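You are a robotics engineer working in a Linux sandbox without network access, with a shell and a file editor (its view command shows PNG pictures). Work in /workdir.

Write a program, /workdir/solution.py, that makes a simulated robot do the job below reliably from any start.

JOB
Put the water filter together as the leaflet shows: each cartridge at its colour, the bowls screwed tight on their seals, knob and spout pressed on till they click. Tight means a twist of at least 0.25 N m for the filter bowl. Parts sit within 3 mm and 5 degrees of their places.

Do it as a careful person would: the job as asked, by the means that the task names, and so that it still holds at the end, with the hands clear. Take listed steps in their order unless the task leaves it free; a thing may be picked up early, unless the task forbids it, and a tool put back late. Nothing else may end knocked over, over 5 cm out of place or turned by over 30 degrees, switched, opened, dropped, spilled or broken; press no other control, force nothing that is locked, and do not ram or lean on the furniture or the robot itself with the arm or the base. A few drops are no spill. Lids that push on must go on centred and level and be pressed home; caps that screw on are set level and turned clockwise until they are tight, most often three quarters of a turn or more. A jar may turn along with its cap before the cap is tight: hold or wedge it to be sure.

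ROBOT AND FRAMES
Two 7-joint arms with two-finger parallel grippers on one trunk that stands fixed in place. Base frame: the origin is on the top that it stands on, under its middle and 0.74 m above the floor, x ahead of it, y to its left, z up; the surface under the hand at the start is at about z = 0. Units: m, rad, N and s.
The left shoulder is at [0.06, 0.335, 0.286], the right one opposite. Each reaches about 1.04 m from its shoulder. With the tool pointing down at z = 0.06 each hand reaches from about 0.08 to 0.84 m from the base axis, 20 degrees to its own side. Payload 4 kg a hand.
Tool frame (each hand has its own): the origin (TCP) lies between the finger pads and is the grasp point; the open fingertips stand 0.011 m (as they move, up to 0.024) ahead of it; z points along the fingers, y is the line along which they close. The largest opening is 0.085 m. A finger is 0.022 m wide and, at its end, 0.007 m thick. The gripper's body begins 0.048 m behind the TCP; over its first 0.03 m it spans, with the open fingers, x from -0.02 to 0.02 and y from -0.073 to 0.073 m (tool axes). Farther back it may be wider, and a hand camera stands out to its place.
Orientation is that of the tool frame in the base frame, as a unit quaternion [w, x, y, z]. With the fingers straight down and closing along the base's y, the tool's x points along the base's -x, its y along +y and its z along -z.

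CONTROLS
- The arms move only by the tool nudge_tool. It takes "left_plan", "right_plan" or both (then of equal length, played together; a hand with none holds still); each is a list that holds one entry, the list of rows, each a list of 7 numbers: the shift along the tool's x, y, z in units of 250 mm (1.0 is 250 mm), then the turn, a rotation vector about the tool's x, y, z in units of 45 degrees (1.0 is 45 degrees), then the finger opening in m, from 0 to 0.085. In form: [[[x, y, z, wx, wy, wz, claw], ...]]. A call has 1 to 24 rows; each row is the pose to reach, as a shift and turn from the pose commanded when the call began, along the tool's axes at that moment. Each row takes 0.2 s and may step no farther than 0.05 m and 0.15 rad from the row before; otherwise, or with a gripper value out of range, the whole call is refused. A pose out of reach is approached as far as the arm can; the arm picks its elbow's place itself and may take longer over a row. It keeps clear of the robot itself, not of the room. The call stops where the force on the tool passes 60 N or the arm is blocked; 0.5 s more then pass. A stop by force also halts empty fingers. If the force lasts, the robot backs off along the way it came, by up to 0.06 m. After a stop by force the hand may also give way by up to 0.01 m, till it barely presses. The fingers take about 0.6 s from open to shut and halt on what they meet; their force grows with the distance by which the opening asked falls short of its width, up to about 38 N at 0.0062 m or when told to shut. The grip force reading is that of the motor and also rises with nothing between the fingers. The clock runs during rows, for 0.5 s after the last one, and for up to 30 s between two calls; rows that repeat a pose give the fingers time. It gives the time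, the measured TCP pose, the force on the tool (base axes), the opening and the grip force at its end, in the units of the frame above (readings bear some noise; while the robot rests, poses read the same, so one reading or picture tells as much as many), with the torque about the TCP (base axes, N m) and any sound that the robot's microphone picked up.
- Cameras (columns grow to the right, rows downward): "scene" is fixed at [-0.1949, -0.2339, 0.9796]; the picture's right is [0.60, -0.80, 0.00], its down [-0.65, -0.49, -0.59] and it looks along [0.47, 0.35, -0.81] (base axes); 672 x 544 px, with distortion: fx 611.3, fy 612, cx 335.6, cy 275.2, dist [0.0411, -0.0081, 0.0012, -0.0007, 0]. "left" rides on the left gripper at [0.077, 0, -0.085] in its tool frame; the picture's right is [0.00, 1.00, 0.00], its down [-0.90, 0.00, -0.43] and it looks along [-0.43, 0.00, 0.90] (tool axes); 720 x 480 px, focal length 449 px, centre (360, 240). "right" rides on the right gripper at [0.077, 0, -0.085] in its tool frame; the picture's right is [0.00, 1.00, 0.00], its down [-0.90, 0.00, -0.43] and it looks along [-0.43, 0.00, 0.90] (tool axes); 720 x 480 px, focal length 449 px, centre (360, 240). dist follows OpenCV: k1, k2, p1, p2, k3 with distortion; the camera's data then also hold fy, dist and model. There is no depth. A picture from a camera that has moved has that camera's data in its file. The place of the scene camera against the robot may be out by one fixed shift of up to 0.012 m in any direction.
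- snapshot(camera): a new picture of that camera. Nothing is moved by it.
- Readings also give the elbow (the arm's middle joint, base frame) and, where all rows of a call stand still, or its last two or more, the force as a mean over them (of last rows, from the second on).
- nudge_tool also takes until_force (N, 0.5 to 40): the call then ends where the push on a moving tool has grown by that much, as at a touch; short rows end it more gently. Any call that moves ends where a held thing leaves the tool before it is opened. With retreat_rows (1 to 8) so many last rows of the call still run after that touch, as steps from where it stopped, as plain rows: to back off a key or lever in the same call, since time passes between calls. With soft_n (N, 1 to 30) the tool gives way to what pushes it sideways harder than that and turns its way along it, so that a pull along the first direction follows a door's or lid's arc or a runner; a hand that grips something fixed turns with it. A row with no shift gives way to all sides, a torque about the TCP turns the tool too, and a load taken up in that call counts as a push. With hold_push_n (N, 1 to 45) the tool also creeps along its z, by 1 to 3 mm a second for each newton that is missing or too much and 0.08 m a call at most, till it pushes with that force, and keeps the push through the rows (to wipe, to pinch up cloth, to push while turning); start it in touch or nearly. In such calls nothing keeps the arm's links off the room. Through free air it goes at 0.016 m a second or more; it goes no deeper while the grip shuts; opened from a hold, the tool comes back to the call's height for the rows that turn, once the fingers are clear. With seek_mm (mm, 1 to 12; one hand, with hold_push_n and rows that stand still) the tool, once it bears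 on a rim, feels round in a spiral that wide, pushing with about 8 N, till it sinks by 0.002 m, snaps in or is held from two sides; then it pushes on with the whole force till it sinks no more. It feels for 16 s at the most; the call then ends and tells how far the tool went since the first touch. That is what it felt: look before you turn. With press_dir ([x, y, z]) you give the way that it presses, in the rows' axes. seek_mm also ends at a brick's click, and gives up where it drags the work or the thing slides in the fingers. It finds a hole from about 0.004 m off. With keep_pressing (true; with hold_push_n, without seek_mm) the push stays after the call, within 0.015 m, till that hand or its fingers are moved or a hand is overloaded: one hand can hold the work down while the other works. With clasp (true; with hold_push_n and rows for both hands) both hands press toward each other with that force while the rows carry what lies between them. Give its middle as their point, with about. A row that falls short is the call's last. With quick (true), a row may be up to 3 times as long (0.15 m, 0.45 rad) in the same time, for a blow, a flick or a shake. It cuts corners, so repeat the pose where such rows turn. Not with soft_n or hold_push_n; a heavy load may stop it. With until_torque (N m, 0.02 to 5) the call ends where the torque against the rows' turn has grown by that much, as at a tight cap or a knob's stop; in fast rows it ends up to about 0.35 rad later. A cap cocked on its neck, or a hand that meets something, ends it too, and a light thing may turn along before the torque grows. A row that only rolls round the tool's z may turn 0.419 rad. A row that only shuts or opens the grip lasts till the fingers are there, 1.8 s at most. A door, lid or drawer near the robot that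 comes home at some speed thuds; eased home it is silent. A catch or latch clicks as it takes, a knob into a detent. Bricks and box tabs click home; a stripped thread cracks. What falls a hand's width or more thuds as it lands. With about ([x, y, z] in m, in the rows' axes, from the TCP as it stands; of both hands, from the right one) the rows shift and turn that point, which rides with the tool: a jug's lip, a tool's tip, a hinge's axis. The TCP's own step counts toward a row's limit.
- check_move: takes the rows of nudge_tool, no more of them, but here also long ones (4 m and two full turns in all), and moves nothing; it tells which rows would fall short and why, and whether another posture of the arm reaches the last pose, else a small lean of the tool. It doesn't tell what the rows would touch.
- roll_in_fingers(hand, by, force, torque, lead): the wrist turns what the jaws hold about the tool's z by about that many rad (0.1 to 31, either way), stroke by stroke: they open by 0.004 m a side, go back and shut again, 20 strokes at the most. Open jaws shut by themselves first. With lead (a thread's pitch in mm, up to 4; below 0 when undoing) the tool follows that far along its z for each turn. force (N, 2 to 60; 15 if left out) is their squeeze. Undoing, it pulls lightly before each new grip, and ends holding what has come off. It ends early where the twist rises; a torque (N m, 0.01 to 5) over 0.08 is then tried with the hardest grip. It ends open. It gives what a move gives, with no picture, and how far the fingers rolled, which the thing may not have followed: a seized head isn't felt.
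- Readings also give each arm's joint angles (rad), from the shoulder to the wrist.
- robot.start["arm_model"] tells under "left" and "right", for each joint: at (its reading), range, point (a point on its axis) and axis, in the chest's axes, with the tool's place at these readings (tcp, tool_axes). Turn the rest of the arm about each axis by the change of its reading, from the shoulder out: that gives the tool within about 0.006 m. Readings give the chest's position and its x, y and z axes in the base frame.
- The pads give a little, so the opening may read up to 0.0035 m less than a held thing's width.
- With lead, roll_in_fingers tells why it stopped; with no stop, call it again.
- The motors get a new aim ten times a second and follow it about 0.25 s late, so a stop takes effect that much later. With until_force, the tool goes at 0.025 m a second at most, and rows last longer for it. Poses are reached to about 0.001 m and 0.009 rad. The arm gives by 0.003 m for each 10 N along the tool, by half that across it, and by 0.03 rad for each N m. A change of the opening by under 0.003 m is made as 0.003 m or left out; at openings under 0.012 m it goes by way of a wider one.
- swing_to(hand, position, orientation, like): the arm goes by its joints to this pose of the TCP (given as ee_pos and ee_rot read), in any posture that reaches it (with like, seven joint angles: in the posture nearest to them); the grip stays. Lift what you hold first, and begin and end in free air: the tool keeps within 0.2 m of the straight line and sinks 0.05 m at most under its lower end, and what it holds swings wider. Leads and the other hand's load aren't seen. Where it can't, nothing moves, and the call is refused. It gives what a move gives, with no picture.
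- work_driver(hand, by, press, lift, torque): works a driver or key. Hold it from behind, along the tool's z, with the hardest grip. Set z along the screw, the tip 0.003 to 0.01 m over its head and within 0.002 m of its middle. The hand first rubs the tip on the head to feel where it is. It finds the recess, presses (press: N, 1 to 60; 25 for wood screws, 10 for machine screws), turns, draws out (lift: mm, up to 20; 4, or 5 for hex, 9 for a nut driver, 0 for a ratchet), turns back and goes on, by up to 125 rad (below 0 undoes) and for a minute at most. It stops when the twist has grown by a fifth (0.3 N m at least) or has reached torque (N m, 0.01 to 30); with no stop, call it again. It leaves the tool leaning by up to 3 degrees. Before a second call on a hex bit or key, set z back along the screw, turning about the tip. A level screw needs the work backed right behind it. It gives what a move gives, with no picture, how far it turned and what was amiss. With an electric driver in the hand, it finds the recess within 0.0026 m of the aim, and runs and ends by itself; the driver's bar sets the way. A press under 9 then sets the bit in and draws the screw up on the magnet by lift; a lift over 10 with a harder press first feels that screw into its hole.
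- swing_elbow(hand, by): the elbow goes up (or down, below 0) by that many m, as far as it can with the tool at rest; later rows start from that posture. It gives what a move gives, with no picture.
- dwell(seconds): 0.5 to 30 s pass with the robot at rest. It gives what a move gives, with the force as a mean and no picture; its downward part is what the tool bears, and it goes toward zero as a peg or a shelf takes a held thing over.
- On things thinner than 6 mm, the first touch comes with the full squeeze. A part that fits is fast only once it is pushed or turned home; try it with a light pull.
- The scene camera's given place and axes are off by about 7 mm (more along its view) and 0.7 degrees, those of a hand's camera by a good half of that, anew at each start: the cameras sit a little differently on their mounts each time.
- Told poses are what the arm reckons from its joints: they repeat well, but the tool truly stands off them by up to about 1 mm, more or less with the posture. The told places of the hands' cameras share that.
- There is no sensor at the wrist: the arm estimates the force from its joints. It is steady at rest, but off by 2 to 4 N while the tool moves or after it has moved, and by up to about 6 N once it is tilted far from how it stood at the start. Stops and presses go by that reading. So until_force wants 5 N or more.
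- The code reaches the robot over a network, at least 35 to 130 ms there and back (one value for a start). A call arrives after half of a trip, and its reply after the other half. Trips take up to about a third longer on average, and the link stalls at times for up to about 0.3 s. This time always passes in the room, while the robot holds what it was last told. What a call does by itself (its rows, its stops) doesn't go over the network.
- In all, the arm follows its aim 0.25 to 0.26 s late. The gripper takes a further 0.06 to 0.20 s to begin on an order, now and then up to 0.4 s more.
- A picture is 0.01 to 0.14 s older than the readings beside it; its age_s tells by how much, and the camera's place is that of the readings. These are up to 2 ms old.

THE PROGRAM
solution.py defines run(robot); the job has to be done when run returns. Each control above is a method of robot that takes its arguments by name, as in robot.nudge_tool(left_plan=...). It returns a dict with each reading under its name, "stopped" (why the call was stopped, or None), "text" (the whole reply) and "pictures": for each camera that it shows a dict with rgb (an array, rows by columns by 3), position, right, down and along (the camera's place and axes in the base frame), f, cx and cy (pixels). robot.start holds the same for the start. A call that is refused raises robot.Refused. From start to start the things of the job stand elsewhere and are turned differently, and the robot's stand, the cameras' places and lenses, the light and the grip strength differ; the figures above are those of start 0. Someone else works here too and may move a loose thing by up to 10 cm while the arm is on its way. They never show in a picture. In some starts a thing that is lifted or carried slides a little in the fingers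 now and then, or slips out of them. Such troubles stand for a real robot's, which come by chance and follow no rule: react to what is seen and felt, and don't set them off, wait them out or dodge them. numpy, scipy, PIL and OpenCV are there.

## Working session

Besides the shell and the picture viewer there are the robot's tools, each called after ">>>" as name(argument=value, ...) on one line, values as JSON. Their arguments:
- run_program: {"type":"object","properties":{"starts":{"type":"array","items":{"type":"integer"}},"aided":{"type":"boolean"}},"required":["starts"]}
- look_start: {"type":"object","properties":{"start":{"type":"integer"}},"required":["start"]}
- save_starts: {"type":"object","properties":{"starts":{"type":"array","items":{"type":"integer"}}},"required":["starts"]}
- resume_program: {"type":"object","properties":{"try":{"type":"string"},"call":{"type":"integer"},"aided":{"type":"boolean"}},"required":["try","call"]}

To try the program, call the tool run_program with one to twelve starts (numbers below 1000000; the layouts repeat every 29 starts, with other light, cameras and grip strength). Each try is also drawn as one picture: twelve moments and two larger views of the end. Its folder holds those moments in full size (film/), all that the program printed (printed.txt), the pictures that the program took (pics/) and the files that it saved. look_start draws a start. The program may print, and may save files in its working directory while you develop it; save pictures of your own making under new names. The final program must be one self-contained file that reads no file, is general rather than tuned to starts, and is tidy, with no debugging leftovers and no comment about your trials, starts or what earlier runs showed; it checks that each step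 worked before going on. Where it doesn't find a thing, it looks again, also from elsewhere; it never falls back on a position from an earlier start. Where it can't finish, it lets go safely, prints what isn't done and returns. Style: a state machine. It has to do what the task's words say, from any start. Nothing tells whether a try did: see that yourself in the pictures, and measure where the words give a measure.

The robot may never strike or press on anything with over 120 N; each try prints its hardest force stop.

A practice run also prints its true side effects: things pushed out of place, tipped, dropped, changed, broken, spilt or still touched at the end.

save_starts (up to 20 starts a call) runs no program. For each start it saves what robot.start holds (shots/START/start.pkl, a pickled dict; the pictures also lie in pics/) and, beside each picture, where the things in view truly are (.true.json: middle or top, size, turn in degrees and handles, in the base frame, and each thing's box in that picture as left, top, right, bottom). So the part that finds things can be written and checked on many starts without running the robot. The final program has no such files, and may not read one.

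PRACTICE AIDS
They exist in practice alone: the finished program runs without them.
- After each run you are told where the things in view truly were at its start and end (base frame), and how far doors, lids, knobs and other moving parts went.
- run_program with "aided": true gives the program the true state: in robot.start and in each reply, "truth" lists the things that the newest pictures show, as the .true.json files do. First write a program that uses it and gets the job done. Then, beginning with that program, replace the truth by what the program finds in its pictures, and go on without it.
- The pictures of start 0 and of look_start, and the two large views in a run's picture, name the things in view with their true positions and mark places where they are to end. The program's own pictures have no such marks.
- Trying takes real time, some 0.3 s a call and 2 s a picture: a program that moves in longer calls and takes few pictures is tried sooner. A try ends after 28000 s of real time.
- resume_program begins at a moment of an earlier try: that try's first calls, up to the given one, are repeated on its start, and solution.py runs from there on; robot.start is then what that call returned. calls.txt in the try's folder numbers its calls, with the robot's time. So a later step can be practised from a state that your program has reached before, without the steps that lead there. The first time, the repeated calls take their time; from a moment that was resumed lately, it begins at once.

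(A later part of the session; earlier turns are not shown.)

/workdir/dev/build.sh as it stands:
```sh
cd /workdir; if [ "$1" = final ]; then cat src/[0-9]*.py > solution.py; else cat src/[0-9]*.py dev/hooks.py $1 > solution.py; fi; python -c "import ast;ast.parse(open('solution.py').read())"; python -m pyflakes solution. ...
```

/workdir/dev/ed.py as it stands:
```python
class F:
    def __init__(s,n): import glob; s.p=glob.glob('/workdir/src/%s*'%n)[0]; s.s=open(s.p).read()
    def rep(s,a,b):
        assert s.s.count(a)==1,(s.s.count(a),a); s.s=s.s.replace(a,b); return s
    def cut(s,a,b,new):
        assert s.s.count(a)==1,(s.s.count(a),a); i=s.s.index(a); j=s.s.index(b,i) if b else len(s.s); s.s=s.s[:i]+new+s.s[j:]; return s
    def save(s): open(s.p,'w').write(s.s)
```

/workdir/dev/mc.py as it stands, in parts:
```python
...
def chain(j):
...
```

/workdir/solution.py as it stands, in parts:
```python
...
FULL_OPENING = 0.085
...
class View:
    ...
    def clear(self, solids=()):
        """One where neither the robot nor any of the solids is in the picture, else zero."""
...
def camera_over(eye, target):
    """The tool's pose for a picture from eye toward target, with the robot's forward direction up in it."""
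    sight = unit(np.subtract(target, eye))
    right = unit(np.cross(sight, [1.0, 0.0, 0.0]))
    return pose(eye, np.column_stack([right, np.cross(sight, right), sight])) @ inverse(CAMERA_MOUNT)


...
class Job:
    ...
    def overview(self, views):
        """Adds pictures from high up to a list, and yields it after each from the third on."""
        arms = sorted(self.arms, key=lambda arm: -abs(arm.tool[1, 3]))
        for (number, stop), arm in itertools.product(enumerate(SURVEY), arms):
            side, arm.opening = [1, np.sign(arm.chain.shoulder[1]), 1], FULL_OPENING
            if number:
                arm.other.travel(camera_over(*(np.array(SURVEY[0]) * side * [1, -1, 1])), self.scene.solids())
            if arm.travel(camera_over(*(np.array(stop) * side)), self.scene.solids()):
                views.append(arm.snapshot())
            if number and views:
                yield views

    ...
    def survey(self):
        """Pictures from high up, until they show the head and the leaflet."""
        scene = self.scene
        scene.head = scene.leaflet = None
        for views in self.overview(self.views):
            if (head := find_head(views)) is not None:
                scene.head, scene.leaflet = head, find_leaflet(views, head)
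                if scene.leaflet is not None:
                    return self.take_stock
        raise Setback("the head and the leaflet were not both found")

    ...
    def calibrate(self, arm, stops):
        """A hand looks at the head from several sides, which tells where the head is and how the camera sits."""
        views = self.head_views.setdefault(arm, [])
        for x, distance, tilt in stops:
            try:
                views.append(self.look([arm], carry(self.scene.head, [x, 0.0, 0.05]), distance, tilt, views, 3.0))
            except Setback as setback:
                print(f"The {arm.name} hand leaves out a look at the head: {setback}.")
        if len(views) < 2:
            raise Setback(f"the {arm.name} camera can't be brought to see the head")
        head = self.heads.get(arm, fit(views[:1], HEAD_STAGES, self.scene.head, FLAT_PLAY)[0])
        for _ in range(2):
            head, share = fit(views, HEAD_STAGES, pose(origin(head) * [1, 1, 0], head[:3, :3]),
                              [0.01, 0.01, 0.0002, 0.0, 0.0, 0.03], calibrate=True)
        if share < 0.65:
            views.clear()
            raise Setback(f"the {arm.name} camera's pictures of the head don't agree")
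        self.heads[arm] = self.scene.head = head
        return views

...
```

```bash
cd /workdir; cat src/50_scene.py; sh dev/build.sh final; diff solution.py dev/final_091.py; cp dev/final_091.py solution.py
```

```text
# ---------------------------------------------------------------- what is known of the table

SURE, LIKELY = 0.6, 0.43
ELBOW_ROOM = 0.1


class Part:
    """One part: where it is (None while it is lost), whether it sits on the head, and how often it gave trouble."""

    def __init__(self, kind):
        self.kind, self.frame, self.seated, self.troubles = kind, None, False, 0

    @property
    def middle(self):
        return carry(self.frame, self.kind.middle)


class Scene:
    """The things on the table. Hints are places at which a lost part may be, with their merit and its kind."""

    def __init__(self, rig):
        self.rig, self.hints = rig, []
        self.head = self.leaflet = self.board = None
        self.parts = [Part(kind) for kind in [SEAL] * 3 + list(CARTRIDGES.values()) + [BOWL] * 3 + [KNOB, SPOUT]]
        self.spout = self.parts[-1]

    def lose(self, part, place=None):
        self.hints.append((1.0, part.kind, part.middle if place is None else place))
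        part.frame, part.seated = None, False

    def lost(self):
        return [part for part in self.parts if part.frame is None]

    def known(self):
        return [part for part in self.parts if part.frame is not None]

    def wall(self):
        """Whatever may stand behind the leaflet."""
        shoulders = carry(inverse(self.head), [arm.chain.shoulder for arm in self.rig.arms.values()])
        back = max(carry(inverse(self.head), origin(self.leaflet))[1] + 0.12, shoulders[:, 1].max() + ELBOW_ROOM)
        return Block(self.head, [-1.0, back, 0.0], [1.0, back + 0.5, 1.2])

    def unknown_room(self):
        """Before the table is seen: the space above it, and a wall on each side, unless an arm already is there."""
        arms = self.rig.arms.values()
        beside = max(arm.chain.shoulder[1] for arm in arms) + ELBOW_ROOM
        walls = [Block(pose(axes=spin(bearing)), [distance, -1.0, 0.0], [distance + 0.5, 1.0, 1.2])
                 for bearing, distance in ((0.0, 0.68), (np.pi / 2, beside), (-np.pi / 2, beside))]
        return [Block(pose(), [0.1, -1.0, 0.0], [1.2, 1.0, 0.28])] + [
            wall for wall in walls
            if all(arm.hand_gap(arm.tool, [wall]) > 0.03 and arm.link_gap(arm.joints, [wall]) > -0.015 for arm in arms)]

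    def solids(self, without=None):
        """All that the arms have to keep clear of."""
        if self.leaflet is None:
            return self.unknown_room()
        solids = [TABLE, self.wall()] + head_solids(self.head) + leaflet_solids(self.leaflet)
        solids += [] if self.board is None else board_solids(self.board)
        for part in self.parts:
            if part is not without and part.frame is not None:
                solids += part.kind.solids(part.frame)
            elif part is not without:
                solids.append(Block(pose(), [-0.1, -1.0, 0.0], [1.2, 1.0, 0.06 + part.kind.length]))
        return solids

    def clutter(self, part, on_head=False):
        """What could hide a part in a picture, or pass for it."""
        on_head = on_head or part.kind is SEAL or part.frame is not None and self.over_head(part.middle)
        others = [other for other in self.known() if other is not part and other.kind is not SEAL]
        return (leaflet_solids(self.leaflet) + ([] if on_head else head_solids(self.head))
                + [solid for other in others for solid in other.kind.solids(other.frame)])

    def over_head(self, point):
        return head_solids(self.head)[0].distance(point * [1, 1, 0]) < 0.005

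    def on_boss(self, seal):
        """Whether a seal lies flat round one of the board's bosses."""
        return slant(seal) < 0.14 and min(norm(carry(inverse(self.board), origin(seal)) - boss - SHOULDER * UP)
                                          for boss in BOSSES) < 0.005

    def in_holder(self, spout):
        """Whether the spout's stem is in the holder, be it only a little way."""
        offset = carry(inverse(self.board), origin(spout)) - HOLDER
        return slant(spout) < 0.5 and norm(offset[:2]) < 0.015 and offset[2] < 0.04

    def borne(self, seal):
        """A seal's frame, lifted out of whatever it lies on."""
        frames, balls = raised(seal, np.arange(0.0, 0.005, 0.0005)), SEAL.balls()
        bearers = [TABLE] + board_solids(self.board) + head_solids(self.head)
        gaps = clearance(carry(frames, balls[:, :3]), balls[:, 3], bearers)
        return frames[np.argmax(gaps > -0.0012)]

    def update(self, views, bar=SURE):
        """Forgets the loose parts that are gone from their places in the views, and takes in those that show."""
        for part in self.known():
            if not part.seated:
                self.follow(part, views)
        kinds = dict.fromkeys(part.kind for part in self.lost() if part.kind is not SPOUT or self.board is not None)
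        found = [(merit, kind, frame) for kind in kinds for merit, frame in self.finds(kind, views) if merit > LIKELY]
        for merit, kind, frame in sorted(found, key=lambda item: -item[0]):
            waiting = [part for part in self.lost() if part.kind is kind]
            if waiting and not self.taken(kind, frame):
                if merit > bar:
                    waiting[0].frame = frame
                else:
                    self.hints.append((merit, kind, carry(frame, kind.middle)))
        if self.board is None:
            self.take_in_board(views)

    def follow(self, part, views):
        kind, clutter = part.kind, self.clutter(part)
        views = [view for view in views if in_sight(view, kind, part.frame, clutter) > 0.8]
        upright_spout = kind is SPOUT and slant(part.frame) < 0.5
        if views and not upright_spout and (before := likeness(views, kind, part.frame, clutter)) < 0.7:
            merit, frame = appraise(views, kind, part.frame, clutter)
            if merit < LIKELY:
                self.lose(part)
            elif likeness(views, kind, frame, clutter) > before + 0.15:
                part.frame = frame

    def finds(self, kind, views):
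        """The merits and the frames of all that looks like such a part on the table."""
        clutter, cells = self.clutter(Part(kind), on_head=kind.layer != "grey"), self.cells()
        starts = rough_poses(views, kind, clutter)
        if kind is KNOB and self.board is not None:
            for floor, top in ((DECK, head_solids(self.head)[0]), (BOARD_TOP, board_solids(self.board)[0])):
                starts += [start for start in rough_poses(views, kind, clutter, floor)
                           if top.distance(carry(start, kind.middle) * [1, 1, 0]) < 0.002]
        if kind is SPOUT:
            for upright in (self.board @ IN_HOLDER, self.head @ pose(SOCKET + HANDLING[SPOUT].home * UP)):
                starts += list(upright @ SPINS[::2])
        found = [(merit, frame) for merit, frame in candidates(views, kind, starts, clutter)
                 if norm((cells - carry(frame, kind.middle))[:, :2]).min() < 0.06]
        if self.board is not None and len(views) > 1 and not any(merit > SURE for merit, _ in found):
            if kind is SPOUT:
                found += candidates(views, kind, tumbled(views, clutter, self.solids(self.spout)), clutter)
            elif kind in CYLINDERS:
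                starts = propped(views, kind, self.clutter(Part(kind)) + board_solids(self.board))
                found += [item for item in candidates(views, kind, starts, clutter) if leans(kind, item[1])]
        return [or_leaning(views, kind, merit, frame, clutter) if 0.3 < merit < SURE else (merit, frame)
                for merit, frame in found]

    def taken(self, kind, frame):
        """Whether a known part of the same colour already fills that place."""
        return any(norm(part.middle - carry(frame, kind.middle)) < max(kind.radius, part.kind.radius) + 0.012
                   or clearance(carry(frame, kind.core), 0.0, part.kind.solids(part.frame)) < -0.005
                   for part in self.known() if part.kind.layer == kind.layer)

    def doubt(self):
        """A lost part may have been taken for another of its colour, so those count as lost too."""
        layers = {part.kind.layer for part in self.lost()}
        for part in self.known():
            if not part.seated and part.kind.layer in layers and part.kind not in (SEAL, SPOUT):
                self.lose(part)

    def take_in_board(self, views):
        """The spout first stands in its holder on the board, under the seals."""
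        self.board = find_board(views, [part.frame for part in self.known() if part.kind is SEAL])
        if self.board is not None:
            self.spout.frame = self.board @ IN_HOLDER

    def follow_board(self, views):
        """The light board is easily shifted, and the spout goes with it."""
        clutter = self.clutter(Part(BOWL))
        board, share = max((fit_board(views, self.board, clutter, reach) for reach in (0.004, 0.016)),
                           key=lambda item: item[1])
        if share > 0.55:
            if self.in_holder(self.spout.frame):
                self.spout.frame = board @ inverse(self.board) @ self.spout.frame
            self.board = board

    def stretch(self, points):
        """How far points are from the nearer shoulder."""
        return np.min([norm(points - arm.chain.shoulder) for arm in self.rig.arms.values()], axis=0)

    def cells(self):
        """Places all over the table at which a part could be."""
        x, y = np.meshgrid(np.arange(-0.48, 0.67, 0.06), np.arange(-0.48, 0.4, 0.06))
        cells = carry(self.head, np.column_stack([x.ravel(), y.ravel(), np.full(x.size, 0.03)]))
        return cells[(self.stretch(cells) < 1.04) & (cells[:, 0] > -0.06) & (self.wall().distance(cells) > 0)]

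    def surroundings(self, part):
        """All that stands on the table besides a part, the robot's own feet included."""
        return self.solids(part)[1:] + MAST + [arm.chain.pedestal() for arm in self.rig.arms.values()]

    def free_spots(self, part, near, count):
        """Bare places on the table, round the head and near a point, where a part can be put down."""
        x, y = np.meshgrid(np.arange(-0.3, 0.46, 0.04), np.arange(-0.24, 0.13, 0.04))
        spots = carry(self.head, np.column_stack([x.ravel(), y.ravel(), 0 * x.ravel()]))
        needed = 0.03 + max(part.kind.length / 2, part.kind.radius)
        gap = clearance(spots[:, None] + 0.02 * UP, 0.0, self.surroundings(part), care=needed + 0.03)
        way, chosen = norm(spots - origin(self.head)) + norm(spots - near), []
        for i in np.argsort(0.1 * way + 0.1 * ramp(self.stretch(spots), 0.6, 0.8) - gap):
            if gap[i] > needed and spots[i, 0] > 0.15 and all(norm(spots[i] - spot) > 0.1 for spot in chosen):
                chosen.append(spots[i])
        return chosen[:count]

    def ways_out(self, part):
        """Level shifts that take a part into the open, the best first; last, those on which it is turned aside."""
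        shifts = np.concatenate([length * axis(self.head @ SPINS, 0) for length in (0.04, 0.08, 0.16, 0.24, 0.3)])
        frames, balls = shifted(part.frame, shifts[:, None] * np.linspace(0.0, 1.0, 13)[:, None]), part.kind.balls()
        gaps = clearance(carry(frames, balls[:, :3]), balls[:, 3], self.surroundings(part), care=0.03)
        rub = np.maximum(min(gaps[0, 0], 0.0) - 0.003 - gaps.min(axis=1), 0.0)
        useful = (rub < 0.024) & (gaps[:, -1] > min(gaps[0, 0] + 0.008, 0.025))
        remote = ramp(self.stretch(part.middle + shifts), 0.65, 1.05)
        cost = 8 * (norm(shifts) + remote) - 150 * gaps[:, -1] - 30 * gaps.mean(axis=1) + 10000 * rub
        return shifts[useful][np.argsort(cost[useful])]

633d632
<     layers["pale"] = layers["grey"] * ramp(light, -0.3, 0.1)
1071c1070
<         match, shown = contrast(view, view.clear(), "pale", HEAD_BODY, frames, 0.014)
---
>         match, shown = contrast(view, view.clear(), "grey", HEAD_BODY, frames, 0.014)
1074c1073
<             found.append((share * contrast(view, view.clear(), "pale", HEAD_BODY, frame[None], 0.014)[0][0], frame))
---
>             found.append((share * contrast(view, view.clear(), "grey", HEAD_BODY, frame[None], 0.014)[0][0], frame))
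1449,1450c1448,1449
<             wall for wall in walls
<             if all(arm.hand_gap(arm.tool, [wall]) > 0.03 and arm.link_gap(arm.joints, [wall]) > -0.015 for arm in arms)]
---
>             wall for wall in walls if all(min(arm.hand_gap(arm.tool, [wall]), arm.link_gap(arm.joints, [wall])) > -0.015
>                                           for arm in arms)]
```

```bash
cd /workdir; sed -n 160,212p src/32_outlines.py; grep -n "def camera_over" -A12 src/*.py; sed -n 395,408p src/20_arm.py
```

```text
    for width in (0.45, 0.2, 0.12, 0.07, 0.04):
        precision = stiffness / weight * len(state) / (2 * width) ** 2 + np.eye(len(state)) / (2 * width)
        spread = np.linalg.cholesky(np.linalg.inv(precision))
        tries = np.resize(steps, (2000, len(state))) + chance.normal(size=(2000, len(state))) @ spread.T
        steps = np.vstack([steps, tries]).astype(np.float32)
        merit = sum(sighting.votes(steps @ slope.T.astype(np.float32), max(0.4 * width * sighting.span, 0.8))
                    for sighting, slope in zip(sightings, slopes))
        steps = steps[np.argsort(0.01 * weight * np.sum((state + steps) ** 2, axis=1) - merit)[:60]]
    return steps[0]


def fit(views, stages, frame, play, solids=(), calibrate=False):
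    """Lays outlines on the edges of views. Play says how far the frame may be off along and about its own axes.

    Each stage is outlines, a layer (or None) and a reach in m. Returns the frame and the share of the outline in
    sight that lies on an edge. With calibrate, the way the camera sits on its mount is fitted as well.
    """
    arm, clears = views[0].arm, [view.clear(solids) for view in views]
    play = np.append(play, [0.006] * 3 + [0.01] * 3 if calibrate else [0.0] * 6)
    basis, lens, state, share = np.diag(play)[:, play > 0], arm.lens, np.zeros(np.count_nonzero(play)), 0.0

    def placed(values):
        change = basis @ values
        arm.lens = moved(lens, change[6:])
        return moved(frame, change[:6])

    def shifts(values):
        current = placed(values)
        return np.concatenate([sighting.shifts(current) for sighting in sightings])

    def slopes():
        nearby = np.column_stack([shifts(state + 1e-3 * step) for step in np.eye(len(state))])
        return (nearby - shifts(state)[:, None]) / 1e-3

    for outlines, layer, reach in stages:
        sightings = [Sighting(view, clear, layer, outlines, placed(state), reach) for view, clear in zip(views, clears)]
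        sizes = [len(sighting.points) for sighting in sightings]
        offsets, hits = (np.concatenate(items) for items in zip(*(sighting.strongest() for sighting in sightings)))
        if hits.sum() < 8:
            return placed(0 * state), 0.0
        if layer is None and reach > 0.002:
            state = state + hunt(sightings, np.split(slopes(), np.cumsum(sizes)[:-1]), state)
            continue
        weights = np.concatenate([sighting.weights for sighting in sightings])
        scale = np.repeat([sighting.span for sighting in sightings], sizes) / 4
        for _ in range(5):
            miss, slope = shifts(state) - offsets, slopes()
            trust = weights * hits / (scale ** 2 + miss ** 2)
            curvature = slope.T * trust @ slope + np.eye(len(state))
            state = state - np.linalg.solve(curvature, slope.T @ (trust * miss) + state)
        share = np.sum(weights * hits * (np.abs(shifts(state) - offsets) < 2.5 * scale)) / weights.sum()
    return placed(state), share

src/55_plans.py:198:def camera_over(eye, target):
src/55_plans.py-199-    """The tool's pose for a picture from eye toward target, with the robot's forward direction up in it."""
src/55_plans.py-200-    sight = unit(np.subtract(target, eye))
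src/55_plans.py-201-    right = unit(np.cross(sight, [1.0, 0.0, 0.0]))
src/55_plans.py-202-    return pose(eye, np.column_stack([right, np.cross(sight, right), sight])) @ inverse(CAMERA_MOUNT)
src/55_plans.py-203-
src/55_plans.py-204-
src/55_plans.py-205-def viewpoints(target, distance):
src/55_plans.py-206-    """Camera poses that show a point a little above the picture's middle, with their slants and distances."""
src/55_plans.py-207-    slants, bearings, rolls, spans = (grid.ravel() for grid in np.meshgrid(
src/55_plans.py-208-        [0.1, 0.35, 0.6, 0.85], np.arange(10) * np.pi / 5, np.arange(8) * np.pi / 4, [distance, 1.35 * distance]))
src/55_plans.py-209-    sights = spin(bearings) @ lean(slants) @ DOWNWARD @ spin(rolls)
src/55_plans.py-210-    return pose(target - spans[:, None] * sights[..., 2], sights @ turn([-0.15, 0.0, 0.0])), slants, spans
            price += self.rig.whim * self.rig.chance.random(len(able))
            cost[able], postures[able] = np.where((room > 0.045) & (links > 0.008), price, np.inf), joints
        return cost, postures


class Rig:
    """The robot with its latest reading. Whim blurs the costs of poses, so that a second try goes another way."""

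    def __init__(self, robot):
        self.robot, self.reading, self.clicks = robot, robot.start, 0
        self.whim, self.chance = 0.0, np.random.default_rng(0)
        self.arms = {name: Arm(self, name) for name in HANDS}
```

```bash
cd /workdir/dev; cat > /tmp/e1.py <<'EOF'
from ed import F
f = F('60')
f.rep('''            side, arm.opening = [1, np.sign(arm.chain.shoulder[1]), 1], FULL_OPENING
            if number:
''', '''            side, arm.opening = [1, np.sign(arm.chain.shoulder[1]), 1], FULL_OPENING
            stop = np.add(stop, self.rig.whim * self.rig.chance.uniform(-0.03, 0.03, (2, 3)) * [1, 1, 0])
            if number:
''')
f.rep('''camera_over(*(np.array(stop) * side))''', '''camera_over(*(stop * side))''')
f.rep('''        """Pictures from high up, until they show the head and the leaflet."""
        scene = self.scene
        scene.head = scene.leaflet = None
        for views in self.overview(self.views):
''', '''        """Pictures from high up, until they show the head and the leaflet; a second round is taken from elsewhere."""
        scene = self.scene
        scene.head = scene.leaflet = None
        self.views, self.rig.whim = [], min(0.5 * self.setbacks, 2.0)
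        for views in self.overview(self.views):
''')
f.rep('''        views = self.head_views.setdefault(arm, [])
''', '''        views, lens = self.head_views.setdefault(arm, []), arm.lens
''')
f.rep('''        if share < 0.65:
            views.clear()
''', '''        if share < 0.65:
            views.clear()
            arm.lens = lens
''')
f.save()
EOF
cp /tmp/e1.py e1_tmp.py; python e1_tmp.py; rm e1_tmp.py; cd ..; sh dev/build.sh final; awk 'length>120' src/*.py; diff solution.py dev/final_091.py; grep -n "def find_head" -A32 src/45_finding.py; cat dev/hooks.py | head -60
```

```text
633d632
<     layers["pale"] = layers["grey"] * ramp(light, -0.3, 0.1)
1071c1070
<         match, shown = contrast(view, view.clear(), "pale", HEAD_BODY, frames, 0.014)
---
>         match, shown = contrast(view, view.clear(), "grey", HEAD_BODY, frames, 0.014)
1074c1073
<             found.append((share * contrast(view, view.clear(), "pale", HEAD_BODY, frame[None], 0.014)[0][0], frame))
---
>             found.append((share * contrast(view, view.clear(), "grey", HEAD_BODY, frame[None], 0.014)[0][0], frame))
1449,1450c1448,1449
<             wall for wall in walls
<             if all(arm.hand_gap(arm.tool, [wall]) > 0.03 and arm.link_gap(arm.joints, [wall]) > -0.015 for arm in arms)]
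---
>             wall for wall in walls if all(min(arm.hand_gap(arm.tool, [wall]), arm.link_gap(arm.joints, [wall])) > -0.015
>                                           for arm in arms)]
1927d1925
<             stop = np.add(stop, self.rig.whim * self.rig.chance.uniform(-0.03, 0.03, (2, 3)) * [1, 1, 0])
1930c1928
<             if arm.travel(camera_over(*(stop * side)), self.scene.solids()):
---
>             if arm.travel(camera_over(*(np.array(stop) * side)), self.scene.solids()):
1961c1959
<         """Pictures from high up, until they show the head and the leaflet; a second round is taken from elsewhere."""
---
>         """Pictures from high up, until they show the head and the leaflet."""
1964d1961
<         self.views, self.rig.whim = [], min(0.5 * self.setbacks, 2.0)
1984c1981
<         views, lens = self.head_views.setdefault(arm, []), arm.lens
---
>         views = self.head_views.setdefault(arm, [])
1998d1994
<             arm.lens = lens
12:def find_head(views):
13-    """The head is a white body with a green neck; its other circles tell which way round it lies."""
14-    found = []
15-    for view in views:
16-        green = (view.layers["green"] * view.clear() > 0.5).astype(np.uint8)
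17-        _, _, stats, centres = cv2.connectedComponentsWithStats(green)
18-        spots = view.at_height(centres[1:][stats[1:, cv2.CC_STAT_AREA] > 100], 0.042) * [1, 1, 0]
19-        if not len(spots):
20-            continue
21-        necks = pose(spots[:, None, None], spin(np.arange(90)[:, None] * np.pi / 45))
22-        frames = (necks @ pose(-np.array(NECKS))).reshape(-1, 4, 4)
23-        match, shown = contrast(view, view.clear(), "pale", HEAD_BODY, frames, 0.014)
24-        for frame in frames[np.argsort(-match)[:8]][np.sort(-match)[:8] < -0.5]:
25-            frame, share = fit([view], HEAD_STAGES, frame, FLAT_PLAY)
26-            found.append((share * contrast(view, view.clear(), "pale", HEAD_BODY, frame[None], 0.014)[0][0], frame))
27-    merit, head = max(found, key=lambda item: item[0], default=(0.0, None))
28-    return head if merit > 0.5 else None
29-
30-
31-def neck_colours(views, head):
32-    """The neck that shows each cartridge's colour, or None where the pictures don't tell."""
33-    green, light = np.zeros((2, len(NECKS)))
34-    ring = 0.009 * axis(spin(np.arange(8) * np.pi / 4), 0) + 0.042 * UP
35-    for view in views:
36-        pixels = view.project(carry(head, np.array(NECKS)[:, None] + ring))
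37-        if sample(view.clear(), pixels).min() > 0.99:
38-            green += sample(view.layers["green"], pixels).mean(axis=1)
39-            light += sample(view.light, pixels).mean(axis=1)
40-    if green.max() < 0.3:
41-        return None
42-    black, white = sorted(set(range(len(NECKS))) - {green.argmax()}, key=lambda i: light[i])
43-    return {"white": NECKS[white], "green": NECKS[green.argmax()], "black": NECKS[black]}
44-

# ======== development hooks
import pickle as _pk, functools as _ft, time as _tm, traceback as _tb
_S={'n':0,'truth':[],'job':None,'state':'','meta':[]}
_LOG=open('log.txt','w')
def _log(*a): _print('%6.1f'%_S['job'].rig.reading['clock'],*a,flush=True,file=_LOG)
import builtins as _b
_print=_b.print
def print(*a):
    _log('>>',*a)
    if not str(a[0]).startswith('Setback'): _print(*a)
def _mm(v,d=1): return (np.asarray(v)*1000).round(d).tolist()
def _err(kind,frame):
    c=carry(frame,[0.0285,0,0.0755] if kind is SPOUT else kind.middle)
    tt=[t for t in _S['truth'] if kind.name in t['name']]
    if not tt: return 'at %s tilt %.0f'%(_mm(c,0),np.degrees(slant(frame)))
    t=min(tt,key=lambda t:norm(c-t['centre']))
    s='err %s tilt %.0f/%s'%(_mm(c-t['centre']),np.degrees(slant(frame)),t['tilt'])
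    if kind is BOWL and 60<t['tilt']<120: s+=' yawerr %.0f'%np.degrees(wrap(heading(axis(frame))-np.radians(t['yaw']-90)))
    if kind is SPOUT: s+=' yawerr %.0f'%np.degrees(wrap(heading(axis(frame,0))-np.radians(t['yaw']-90)))
    return s
_cmd=Arm.command
def _command(self,control,**k):
    f0=self.read('contact_force'); p0=origin(self.tool); r=_cmd(self,control,**k)
    if 'until_force' in k and r['stopped']: _log('   TOUCH',_S['state'],_S['job'].step.kind.name.split()[-1],'grew %.1f'%((self.read('contact_force')-f0)@unit(p0-origin(self.tool))),'abs %.1f'%norm(self.read('contact_force')),'went %.1f'%(1000*norm(p0-origin(self.tool))))
    if control=='snapshot':
        _S['truth']=r.get('truth') or []; p=r['pictures'][self.name]; j=_S['job']
        _S['meta'].append(dict(hand=self.name,pic={a:b for a,b in p.items() if a!='rgb'},truth=_S['truth'],state=_S['state'],lens=self.lens,step=j.step and j.step.name,
            grasp=j.move and j.move.grasp,heads={a.name:h for a,h in j.heads.items()},leaflet=j.scene.leaflet,board=j.scene.board,parts=[(q.kind.name,q.frame,q.seated) for q in j.scene.parts],
            last={a:b for a,b in self.rig.reading.items() if a not in('pictures','text','truth','arm_model')}))
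        _pk.dump(_S['meta'],open('meta.pkl','wb'))
    elif control=='swing_to': _S['swings']=_S.get('swings',0)+1; _log('   swing',r['stopped'] or '')
    elif control=='roll_in_fingers': _log('  roll',r.get('fingers rolled'),r.get('stopped'),'z',_mm(self.tool[2,3]),r.get('heard',''))
    elif control=='nudge_tool':
        if 'hold_push_n' in k: _log('  push',k['hold_push_n'],'z',_mm(self.tool[2,3]),r[self.name+'_contact_force'],r.get('heard',''),r['stopped'] or '')
        elif r.get('heard') or 'out of reach' in r['text'] or (r['stopped'] and 'as much as' not in r['stopped']): _log('  !!',r.get('heard',''),r['stopped'],'reach' if 'out of reach' in r['text'] else '')
    elif control=='check_move' and 'fall short' in r['text']: _log('  check_move:',r['text'][:160].replace('\n',' '))
    return r
Arm.command=_command
def _wrap(name):
    f=getattr(Job,name)
    @_ft.wraps(f)
    def g(self):
        _S['job']=self; _S['state']=name; t=_tm.process_time()
        if name not in('choose',): _log(name,'[%s]'%(self.step and self.step.name) if name in('examine','screw','snap_on') else '','#%d'%len(_S['meta']))
        r=f(self)
        if name in('take_stock','look_closer'):
            for a in self.arms: _log('  ',a.name,'head',_mm(origin(self.heads[a])),np.degrees(heading(axis(self.heads[a],0))).round(2),'lens',_mm(origin(a.lens)),_mm(turn_vector(a.lens[:3,:3])))
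        if name in('take_stock','search'): _log('   lost',[p.kind.name for p in self.scene.lost()])
        if name=='take_stock' and 'ONLY' in globals(): self.steps=[q for q in self.steps if ONLY(q)]
        if name=='examine' and self.step.part.frame is not None: _log('  ',_err(self.step.kind,self.step.part.frame))
        if name=='plan' and r!=self.drag:
            m=self.move; _log('  ',m.arm.name,'hold',_mm(origin(m.grasp),0),'tilt %.0f'%np.degrees(np.arctan2(-m.grasp[0,2],-m.grasp[2,2])),'on head' if self.on_head(m.target) else 'STAGING %s'%_mm(origin(m.target),0),'cpu %.1f'%(_tm.process_time()-t))
        if name=='pick': _log('   width',self.move.arm.width,self.move.arm.read('finger_force'))
        return r
    setattr(Job,name,g)
for _n in ('survey','take_stock','look_closer','search','choose','examine','loosen','plan','drag','pick','bring','lower','shed','check','screw','unscrew','snap_on','recover','finish'): _wrap(_n)
_fih=fit_in_hand
def fit_in_hand(views,tool,kind,frame,taken):
    r=_fih(views,tool,kind,frame,taken); _log('   hand',[v.arm.name[0] for v in views],'expected',_err(kind,frame),'fitted',_err(kind,r)); return r
```

```bash
cd /workdir; cp solution.py dev/final_092.py; python -m pyflakes solution.py; wc -l solution.py
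```

```text
2521 solution.py
python3.13: No module named pyflakes
```

>>> run_program(starts=[596,598,599,600,601,602,603,604,605,606,607,608])

```text
start 596: the program ran to its end; ended at 1099 s after 538 calls; force stops 0; side effects: none; picture: runs/093_start596/film.png
truly, at the start (base frame, m): rubber seal middle [0.404, -0.135, 0.023], turned 1.0 degrees; white cartridge middle [0.325, 0.113, 0.052], turned -33.0 degrees; rubber seal middle [0.484, -0.133, 0.023], turned 1.0 degrees; green cartridge middle [0.253, 0.111, 0.052], turned -177.0 degrees; rubber seal middle [0.564, -0.132, 0.023], turned 1.0 degrees; black cartridge middle [0.263, -0.131, 0.052], turned 59.0 degrees; filter bowl middle [0.668, -0.269, 0.028], turned -2.0 degrees; filter bowl middle [0.781, 0.087, 0.028], turned 165.0 degrees; filter bowl middle [0.982, 0.056, 0.028], turned -58.0 degrees; spout middle [0.668, -0.13, 0.086], turned 91.0 degrees; tap knob middle [0.744, -0.143, 0.013], turned 157.0 degrees; leaflet middle [0.523, 0.31, 0.133], turned 3.0 degrees; parts board middle [0.516, -0.133, 0.016], turned 1.0 degrees
truly, at the end (base frame, m): rubber seal middle [0.422, 0.044, 0.037], turned 0.0 degrees; white cartridge middle [0.422, 0.045, 0.086], turned -36.0 degrees; rubber seal middle [0.511, 0.045, 0.037], turned 53.0 degrees; green cartridge middle [0.51, 0.045, 0.086], turned -84.0 degrees; rubber seal middle [0.599, 0.044, 0.037], turned 2.0 degrees; black cartridge middle [0.597, 0.045, 0.086], turned 103.0 degrees; filter bowl middle [0.51, 0.045, 0.093], turned 24.0 degrees; filter bowl middle [0.598, 0.045, 0.093], turned 165.0 degrees; filter bowl middle [0.422, 0.045, 0.093], turned -118.0 degrees; spout middle [0.684, 0.035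, 0.111], turned -1.0 degrees; tap knob middle [0.685, 0.018, 0.055], turned 167.0 degrees; leaflet middle [0.523, 0.31, 0.133], turned 3.0 degrees
The water filter is put together.

start 598: the program ran to its end; ended at 1070 s after 524 calls; force stops 0; side effects: none; picture: runs/093_start598/film.png
truly, at the start (base frame, m): rubber seal middle [0.214, 0.311, 0.023], turned -97.0 degrees; white cartridge middle [0.44, 0.396, 0.052], turned 45.0 degrees; rubber seal middle [0.205, 0.232, 0.023], turned -97.0 degrees; green cartridge middle [0.228, 0.422, 0.052], turned -130.0 degrees; rubber seal middle [0.196, 0.152, 0.023], turned -97.0 degrees; filter bowl middle [0.31, -0.119, 0.028], turned -58.0 degrees; filter bowl middle [0.439, -0.175, 0.028], turned 7.0 degrees; filter bowl middle [0.321, -0.288, 0.028], turned 128.0 degrees; spout middle [0.184, 0.049, 0.086], turned -7.0 degrees; tap knob middle [0.094, 0.05, 0.013], turned 7.0 degrees; leaflet middle [0.612, 0.123, 0.133], turned -91.0 degrees; parts board middle [0.201, 0.2, 0.016], turned -97.0 degrees
truly, at the end (base frame, m): rubber seal middle [0.344, 0.19, 0.037], turned -104.0 degrees; green cartridge middle [0.345, 0.189, 0.086], turned -90.0 degrees; rubber seal middle [0.345, 0.101, 0.037], turned -89.0 degrees; black cartridge middle [0.345, 0.102, 0.086], turned 41.0 degrees; filter bowl middle [0.345, 0.278, 0.093], turned -14.0 degrees; filter bowl middle [0.345, 0.19, 0.093], turned -154.0 degrees; filter bowl middle [0.345, 0.102, 0.093], turned -134.0 degrees; spout middle [0.335, 0.015, 0.111], turned -91.0 degrees; tap knob middle [0.318, 0.015, 0.055], turned 125.0 degrees
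The water filter is put together.

start 599: the program ran to its end; ended at 1452 s after 724 calls; force stops 0; side effects: none; picture: runs/093_start599/film.png
truly, at the start (base frame, m): rubber seal middle [0.181, 0.126, 0.023], turned -92.0 degrees; white cartridge middle [0.293, 0.401, 0.052], turned 110.0 degrees; rubber seal middle [0.178, 0.046, 0.023], turned -92.0 degrees; green cartridge middle [0.184, 0.424, 0.052], turned -61.0 degrees; rubber seal middle [0.175, -0.033, 0.023], turned -92.0 degrees; black cartridge middle [0.03, 0.187, 0.052], turned 142.0 degrees; filter bowl middle [0.171, -0.262, 0.028], turned -88.0 degrees; filter bowl middle [0.366, -0.266, 0.028], turned 179.0 degrees; filter bowl middle [0.244, -0.391, 0.028], turned -87.0 degrees; spout middle [0.171, -0.138, 0.086], turned -2.0 degrees; tap knob middle [0.065, -0.083, 0.013], turned 139.0 degrees; leaflet middle [0.528, 0.04, 0.133], turned -84.0 degrees
truly, at the end (base frame, m): rubber seal middle [0.294, 0.178, 0.037], turned -134.0 degrees; white cartridge middle [0.295, 0.179, 0.086], turned 60.0 degrees; rubber seal middle [0.294, 0.09, 0.037], turned -145.0 degrees; green cartridge middle [0.295, 0.09, 0.086], turned -18.0 degrees; rubber seal middle [0.294, 0.002, 0.037], turned -142.0 degrees; black cartridge middle [0.295, 0.001, 0.086], turned 88.0 degrees; filter bowl middle [0.295, 0.09, 0.093], turned -137.0 degrees; filter bowl middle [0.295, 0.178, 0.093], turned -135.0 degrees; filter bowl middle [0.295, 0.002, 0.093], turned 105.0 degrees; spout middle [0.285, -0.085, 0.111], turned -90.0 degrees; tap knob middle [0.268, -0.085, 0.055], turned -145.0 degrees
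Setback in pick: the part slipped out of the right hand.
Setback in pick: the part slipped out of the right hand.
The water filter is put together.

start 600: the program ran to its end; ended at 1031 s after 521 calls; force stops 0; side effects: none; picture: runs/093_start600/film.png
truly, at the start (base frame, m): rubber seal middle [0.724, 0.08, 0.023], turned -177.0 degrees; white cartridge middle [0.821, -0.006, 0.052], turned 60.0 degrees; rubber seal middle [0.645, 0.076, 0.023], turned -177.0 degrees; green cartridge middle [0.881, 0.079, 0.052], turned -16.0 degrees; rubber seal middle [0.565, 0.072, 0.023], turned -177.0 degrees; black cartridge middle [0.808, 0.104, 0.052], turned -119.0 degrees; filter bowl middle [0.214, 0.129, 0.028], turned 74.0 degrees; filter bowl middle [0.296, -0.111, 0.028], turned 14.0 degrees; filter bowl middle [0.147, -0.154, 0.028], turned 15.0 degrees; spout middle [0.46, 0.066, 0.086], turned -87.0 degrees; tap knob middle [0.476, 0.18, 0.013], turned -60.0 degrees; leaflet middle [0.484, -0.302, 0.133], turned 179.0 degrees; parts board middle [0.613, 0.074, 0.016], turned -177.0 degrees
truly, at the end (base frame, m): rubber seal middle [0.501, -0.046, 0.037], turned 158.0 degrees; white cartridge middle [0.678, -0.046, 0.086], turned 23.0 degrees; rubber seal middle [0.678, -0.045, 0.037], turned 57.0 degrees; green cartridge middle [0.59, -0.045, 0.086], turned -98.0 degrees; rubber seal middle [0.59, -0.045, 0.037], turned 149.0 degrees; black cartridge middle [0.503, -0.045, 0.086], turned 153.0 degrees; filter bowl middle [0.59, -0.045, 0.093], turned 70.0 degrees; filter bowl middle [0.678, -0.045, 0.093], turned -4.0 degrees; filter bowl middle [0.502, -0.045, 0.093], turned 116.0 degrees; spout middle [0.414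, -0.035, 0.111], turned -179.0 degrees; tap knob middle [0.415, -0.018, 0.055], turned -89.0 degrees; leaflet middle [0.484, -0.302, 0.133], turned 179.0 degrees
The water filter is put together.

start 601: the program ran to its end; ended at 1199 s after 570 calls; force stops 0; side effects: none; picture: runs/093_start601/film.png
truly, at the start (base frame, m): rubber seal middle [0.217, 0.276, 0.023], turned -86.0 degrees; white cartridge middle [0.484, 0.329, 0.052], turned 94.0 degrees; rubber seal middle [0.223, 0.196, 0.023], turned -86.0 degrees; green cartridge middle [0.348, 0.44, 0.052], turned 0.0 degrees; rubber seal middle [0.229, 0.116, 0.023], turned -86.0 degrees; black cartridge middle [0.223, 0.401, 0.052], turned -150.0 degrees; filter bowl middle [0.119, -0.098, 0.028], turned 147.0 degrees; filter bowl middle [0.508, -0.167, 0.028], turned 55.0 degrees; filter bowl middle [0.36, -0.239, 0.028], turned -61.0 degrees; spout middle [0.237, 0.012, 0.086], turned 4.0 degrees; tap knob middle [0.303, -0.063, 0.013], turned -167.0 degrees; leaflet middle [0.629, 0.155, 0.133], turned -93.0 degrees; parts board middle [0.226, 0.164, 0.016], turned -86.0 degrees
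truly, at the end (base frame, m): rubber seal middle [0.395, 0.052, 0.037], turned -107.0 degrees; white cartridge middle [0.395, 0.229, 0.086], turned 74.0 degrees; rubber seal middle [0.395, 0.229, 0.037], turned -82.0 degrees; green cartridge middle [0.395, 0.14, 0.086], turned -73.0 degrees; rubber seal middle [0.394, 0.14, 0.037], turned -79.0 degrees; black cartridge middle [0.395, 0.052, 0.086], turned -105.0 degrees; filter bowl middle [0.395, 0.14, 0.093], turned -156.0 degrees; filter bowl middle [0.395, 0.228, 0.093], turned 161.0 degrees; filter bowl middle [0.395, 0.052, 0.093], turned 148.0 degrees; spout middle [0.385, -0.035, 0.111], turned -90.0 degrees; tap knob middle [0.368, -0.035, 0.055], turned -152.0 degrees
The water filter is put together.

start 602: the program ran to its end; ended at 1552 s after 798 calls; force stops 0; side effects: none; picture: runs/093_start602/film.png
truly, at the start (base frame, m): rubber seal middle [0.229, 0.318, 0.023], turned -80.0 degrees; white cartridge middle [0.459, 0.414, 0.052], turned -46.0 degrees; rubber seal middle [0.242, 0.239, 0.023], turned -80.0 degrees; green cartridge middle [0.258, 0.504, 0.052], turned -31.0 degrees; rubber seal middle [0.256, 0.16, 0.023], turned -80.0 degrees; black cartridge middle [0.395, 0.378, 0.052], turned 117.0 degrees; filter bowl middle [0.299, -0.283, 0.028], turned -107.0 degrees; filter bowl middle [0.411, -0.147, 0.028], turned 95.0 degrees; filter bowl middle [0.439, -0.306, 0.028], turned 8.0 degrees; spout middle [0.273, 0.057, 0.086], turned 10.0 degrees; tap knob middle [0.244, -0.132, 0.013], turned -159.0 degrees; leaflet middle [0.621, 0.114, 0.133], turned -92.0 degrees; parts board middle [0.247, 0.207, 0.016], turned -80.0 degrees
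truly, at the end (base frame, m): rubber seal middle [0.394, 0.052, 0.037], turned -95.0 degrees; white cartridge middle [0.396, 0.228, 0.086], turned -77.0 degrees; rubber seal middle [0.394, 0.228, 0.037], turned -90.0 degrees; green cartridge middle [0.395, 0.14, 0.086], turned -31.0 degrees; rubber seal middle [0.394, 0.14, 0.037], turned -81.0 degrees; black cartridge middle [0.395, 0.052, 0.086], turned 57.0 degrees; filter bowl middle [0.395, 0.14, 0.093], turned 151.0 degrees; filter bowl middle [0.395, 0.228, 0.093], turned -17.0 degrees; filter bowl middle [0.395, 0.052, 0.093], turned -5.0 degrees; spout middle [0.385, -0.035, 0.111], turned -90.0 degrees; tap knob middle [0.368, -0.035, 0.055], turned -137.0 degrees
Setback in pick: the bowl is not where it was.
The water filter is put together.

start 603: the program ran to its end; ended at 1574 s after 671 calls; force stops 0; side effects: none; picture: runs/093_start603/film.png
truly, at the start (base frame, m): rubber seal middle [0.145, 0.199, 0.023], turned -74.0 degrees; white cartridge middle [0.275, 0.333, 0.052], turned -109.0 degrees; rubber seal middle [0.167, 0.123, 0.023], turned -74.0 degrees; green cartridge middle [0.206, 0.374, 0.052], turned -95.0 degrees; rubber seal middle [0.19, 0.046, 0.023], turned -74.0 degrees; black cartridge middle [0.295, 0.243, 0.052], turned -132.0 degrees; filter bowl middle [0.208, -0.308, 0.028], turned -85.0 degrees; filter bowl middle [0.515, -0.187, 0.028], turned 124.0 degrees; filter bowl middle [0.45, -0.328, 0.028], turned 161.0 degrees; spout middle [0.219, -0.054, 0.086], turned 16.0 degrees; leaflet middle [0.583, 0.112, 0.133], turned -97.0 degrees
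truly, at the end (base frame, m): rubber seal middle [0.344, 0.003, 0.037], turned -90.0 degrees; white cartridge middle [0.344, 0.178, 0.086], turned -49.0 degrees; rubber seal middle [0.345, 0.179, 0.037], turned -72.0 degrees; green cartridge middle [0.345, 0.089, 0.086], turned -129.0 degrees; rubber seal middle [0.346, 0.091, 0.037], turned -67.0 degrees; black cartridge middle [0.345, 0.002, 0.086], turned -144.0 degrees; filter bowl middle [0.345, 0.09, 0.093], turned -141.0 degrees; filter bowl middle [0.345, 0.178, 0.093], turned 78.0 degrees; filter bowl middle [0.345, 0.002, 0.093], turned -155.0 degrees; spout middle [0.335, -0.085, 0.111], turned -91.0 degrees; tap knob middle [0.318, -0.085, 0.055], turned 141.0 degrees
Setback in bring: the part slipped out of the left hand.
The bowl at the green neck is not tight; its top stands 0.0036 m high.
The water filter is put together.

start 604: the program ran to its end; ended at 1033 s after 527 calls; force stops 0; side effects: none; picture: runs/093_start604/film.png
truly, at the start (base frame, m): rubber seal middle [0.212, 0.103, 0.023], turned -82.0 degrees; white cartridge middle [0.476, 0.131, 0.052], turned 118.0 degrees; rubber seal middle [0.224, 0.023, 0.023], turned -82.0 degrees; green cartridge middle [0.55, 0.31, 0.052], turned -130.0 degrees; rubber seal middle [0.235, -0.056, 0.023], turned -82.0 degrees; black cartridge middle [0.404, 0.174, 0.052], turned -156.0 degrees; filter bowl middle [0.226, -0.336, 0.028], turned -142.0 degrees; filter bowl middle [0.443, -0.384, 0.029], turned 94.0 degrees; filter bowl middle [0.419, -0.523, 0.028], turned 38.0 degrees; spout middle [0.251, -0.159, 0.086], turned 8.0 degrees; tap knob middle [0.333, -0.232, 0.013], turned 95.0 degrees; leaflet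 middle [0.623, -0.099, 0.133], turned -93.0 degrees; parts board middle [0.228, -0.008, 0.016], turned -82.0 degrees
truly, at the end (base frame, m): rubber seal middle [0.395, 0.029, 0.037], turned -81.0 degrees; white cartridge middle [0.395, 0.028, 0.086], turned 94.0 degrees; rubber seal middle [0.395, -0.06, 0.037], turned -80.0 degrees; green cartridge middle [0.395, -0.061, 0.086], turned -174.0 degrees; rubber seal middle [0.394, -0.148, 0.037], turned -87.0 degrees; black cartridge middle [0.395, -0.147, 0.086], turned 177.0 degrees; filter bowl middle [0.395, -0.06, 0.093], turned -36.0 degrees; filter bowl middle [0.395, -0.148, 0.093], turned 49.0 degrees; filter bowl middle [0.395, 0.028, 0.093], turned 40.0 degrees; spout middle [0.385, -0.235, 0.111], turned -90.0 degrees; tap knob middle [0.368, -0.235, 0.055], turned 113.0 degrees
Setback in check: the seal at the white neck does not sit right.
The water filter is put together.

start 605: the program ran to its end; ended at 1179 s after 585 calls; force stops 0; side effects: none; picture: runs/093_start605/film.png
truly, at the start (base frame, m): rubber seal middle [0.253, 0.291, 0.023], turned -86.0 degrees; white cartridge middle [0.493, 0.416, 0.052], turned -68.0 degrees; rubber seal middle [0.259, 0.211, 0.023], turned -86.0 degrees; green cartridge middle [0.388, 0.443, 0.052], turned -75.0 degrees; rubber seal middle [0.265, 0.132, 0.023], turned -86.0 degrees; black cartridge middle [0.376, 0.353, 0.052], turned 91.0 degrees; filter bowl middle [0.269, -0.225, 0.028], turned -96.0 degrees; filter bowl middle [0.435, -0.163, 0.028], turned -103.0 degrees; filter bowl middle [0.385, -0.321, 0.028], turned -172.0 degrees; spout middle [0.272, 0.027, 0.086], turned 4.0 degrees; tap knob middle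 [0.319, -0.155, 0.013], turned 55.0 degrees; leaflet middle [0.639, 0.115, 0.133], turned -89.0 degrees; parts board middle [0.261, 0.179, 0.016], turned -86.0 degrees
truly, at the end (base frame, m): rubber seal middle [0.394, 0.052, 0.037], turned -67.0 degrees; white cartridge middle [0.395, 0.229, 0.086], turned -90.0 degrees; rubber seal middle [0.395, 0.228, 0.037], turned -88.0 degrees; green cartridge middle [0.396, 0.14, 0.086], turned -116.0 degrees; rubber seal middle [0.395, 0.139, 0.037], turned -122.0 degrees; black cartridge middle [0.395, 0.053, 0.086], turned 11.0 degrees; filter bowl middle [0.395, 0.14, 0.093], turned 144.0 degrees; filter bowl middle [0.395, 0.228, 0.093], turned 144.0 degrees; filter bowl middle [0.395, 0.052, 0.093], turned -155.0 degrees; spout middle [0.385, -0.035, 0.111], turned -91.0 degrees; tap knob middle [0.368, -0.035, 0.055], turned 60.0 degrees
The water filter is put together.

start 606: the program ran to its end; ended at 1168 s after 575 calls; force stops 0; side effects: none; picture: runs/093_start606/film.png
truly, at the start (base frame, m): rubber seal middle [0.254, 0.218, 0.023], turned -99.0 degrees; white cartridge middle [0.354, 0.461, 0.052], turned -2.0 degrees; rubber seal middle [0.242, 0.139, 0.023], turned -99.0 degrees; green cartridge middle [0.451, 0.511, 0.052], turned 89.0 degrees; rubber seal middle [0.23, 0.059, 0.023], turned -99.0 degrees; black cartridge middle [0.375, 0.402, 0.052], turned 151.0 degrees; filter bowl middle [0.296, -0.214, 0.028], turned 24.0 degrees; filter bowl middle [0.563, -0.206, 0.028], turned 9.0 degrees; filter bowl middle [0.432, -0.233, 0.028], turned -5.0 degrees; spout middle [0.214, -0.044, 0.086], turned -9.0 degrees; tap knob middle [0.336, -0.089, 0.013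], turned 140.0 degrees; leaflet middle [0.613, 0.123, 0.133], turned -99.0 degrees; parts board middle [0.237, 0.107, 0.016], turned -99.0 degrees
truly, at the end (base frame, m): rubber seal middle [0.394, 0.228, 0.037], turned -89.0 degrees; white cartridge middle [0.395, 0.229, 0.086], turned -37.0 degrees; rubber seal middle [0.395, 0.139, 0.037], turned -148.0 degrees; green cartridge middle [0.395, 0.14, 0.086], turned 34.0 degrees; rubber seal middle [0.396, 0.052, 0.037], turned -109.0 degrees; black cartridge middle [0.395, 0.052, 0.086], turned 94.0 degrees; filter bowl middle [0.395, 0.228, 0.093], turned -170.0 degrees; filter bowl middle [0.395, 0.052, 0.093], turned -38.0 degrees; filter bowl middle [0.395, 0.14, 0.093], turned -168.0 degrees; spout middle [0.385, -0.036, 0.111], turned -89.0 degrees; tap knob middle [0.368, -0.035, 0.055], turned 149.0 degrees
Setback in check: the seal at the green neck does not sit right.
Setback in pick: the part slipped out of the right hand.
The water filter is put together.

start 607: the program ran to its end; ended at 1115 s after 535 calls; force stops 0; side effects: none; picture: runs/093_start607/film.png
truly, at the start (base frame, m): rubber seal middle [0.265, 0.232, 0.023], turned -106.0 degrees; white cartridge middle [0.479, 0.305, 0.052], turned -46.0 degrees; rubber seal middle [0.242, 0.155, 0.023], turned -106.0 degrees; green cartridge middle [0.482, 0.405, 0.052], turned 15.0 degrees; rubber seal middle [0.22, 0.079, 0.023], turned -106.0 degrees; black cartridge middle [0.306, 0.327, 0.052], turned -35.0 degrees; filter bowl middle [0.311, -0.169, 0.054], turned -116.0 degrees; filter bowl middle [0.537, -0.18, 0.028], turned 126.0 degrees; filter bowl middle [0.367, -0.314, 0.028], turned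 167.0 degrees; spout middle [0.191, -0.022, 0.086], turned -16.0 degrees; tap knob middle [0.208, -0.111, 0.013], turned 39.0 degrees; leaflet middle [0.633, 0.153, 0.133], turned -91.0 degrees; parts board middle [0.233, 0.125, 0.016], turned -106.0 degrees
truly, at the end (base frame, m): rubber seal middle [0.394, 0.14, 0.037], turned -104.0 degrees; green cartridge middle [0.394, 0.141, 0.086], turned -30.0 degrees; rubber seal middle [0.394, 0.052, 0.037], turned -107.0 degrees; black cartridge middle [0.395, 0.052, 0.086], turned 24.0 degrees; filter bowl middle [0.395, 0.14, 0.093], turned 86.0 degrees; filter bowl middle [0.395, 0.052, 0.093], turned -150.0 degrees; spout middle [0.385, -0.035, 0.111], turned -90.0 degrees; tap knob middle [0.368, -0.035, 0.055], turned 79.0 degrees
The water filter is put together.

start 608: the program ran to its end; ended at 1103 s after 532 calls; force stops 0; side effects: none; picture: runs/093_start608/film.png
truly, at the start (base frame, m): rubber seal middle [0.186, 0.251, 0.023], turned -76.0 degrees; white cartridge middle [0.384, 0.346, 0.052], turned 29.0 degrees; rubber seal middle [0.206, 0.173, 0.023], turned -76.0 degrees; green cartridge middle [0.316, 0.389, 0.052], turned -99.0 degrees; rubber seal middle [0.226, 0.096, 0.023], turned -76.0 degrees; black cartridge middle [0.342, 0.478, 0.052], turned -32.0 degrees; filter bowl middle [0.324, -0.188, 0.028], turned -59.0 degrees; filter bowl middle [0.507, -0.124, 0.028], turned 71.0 degrees; filter bowl middle [0.384, -0.33, 0.028], turned -157.0 degrees; spout middle [0.252, -0.005, 0.086], turned 14.0 degrees; tap knob middle [0.296, -0.079, 0.013], turned -3.0 degrees; leaflet middle [0.651, 0.166, 0.133], turned -94.0 degrees; parts board middle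 [0.214, 0.142, 0.016], turned -76.0 degrees
truly, at the end (base frame, m): rubber seal middle [0.394, 0.052, 0.037], turned -88.0 degrees; white cartridge middle [0.394, 0.229, 0.086], turned 9.0 degrees; rubber seal middle [0.394, 0.228, 0.037], turned -73.0 degrees; green cartridge middle [0.394, 0.141, 0.086], turned -142.0 degrees; rubber seal middle [0.395, 0.14, 0.037], turned -77.0 degrees; black cartridge middle [0.394, 0.052, 0.086], turned -138.0 degrees; filter bowl middle [0.395, 0.14, 0.093], turned 101.0 degrees; filter bowl middle [0.395, 0.228, 0.093], turned -4.0 degrees; filter bowl middle [0.395, 0.052, 0.093], turned 151.0 degrees; spout middle [0.385, -0.035, 0.111], turned -90.0 degrees; tap knob middle [0.368, -0.035, 0.055], turned 30.0 degrees
The water filter is put together.
```

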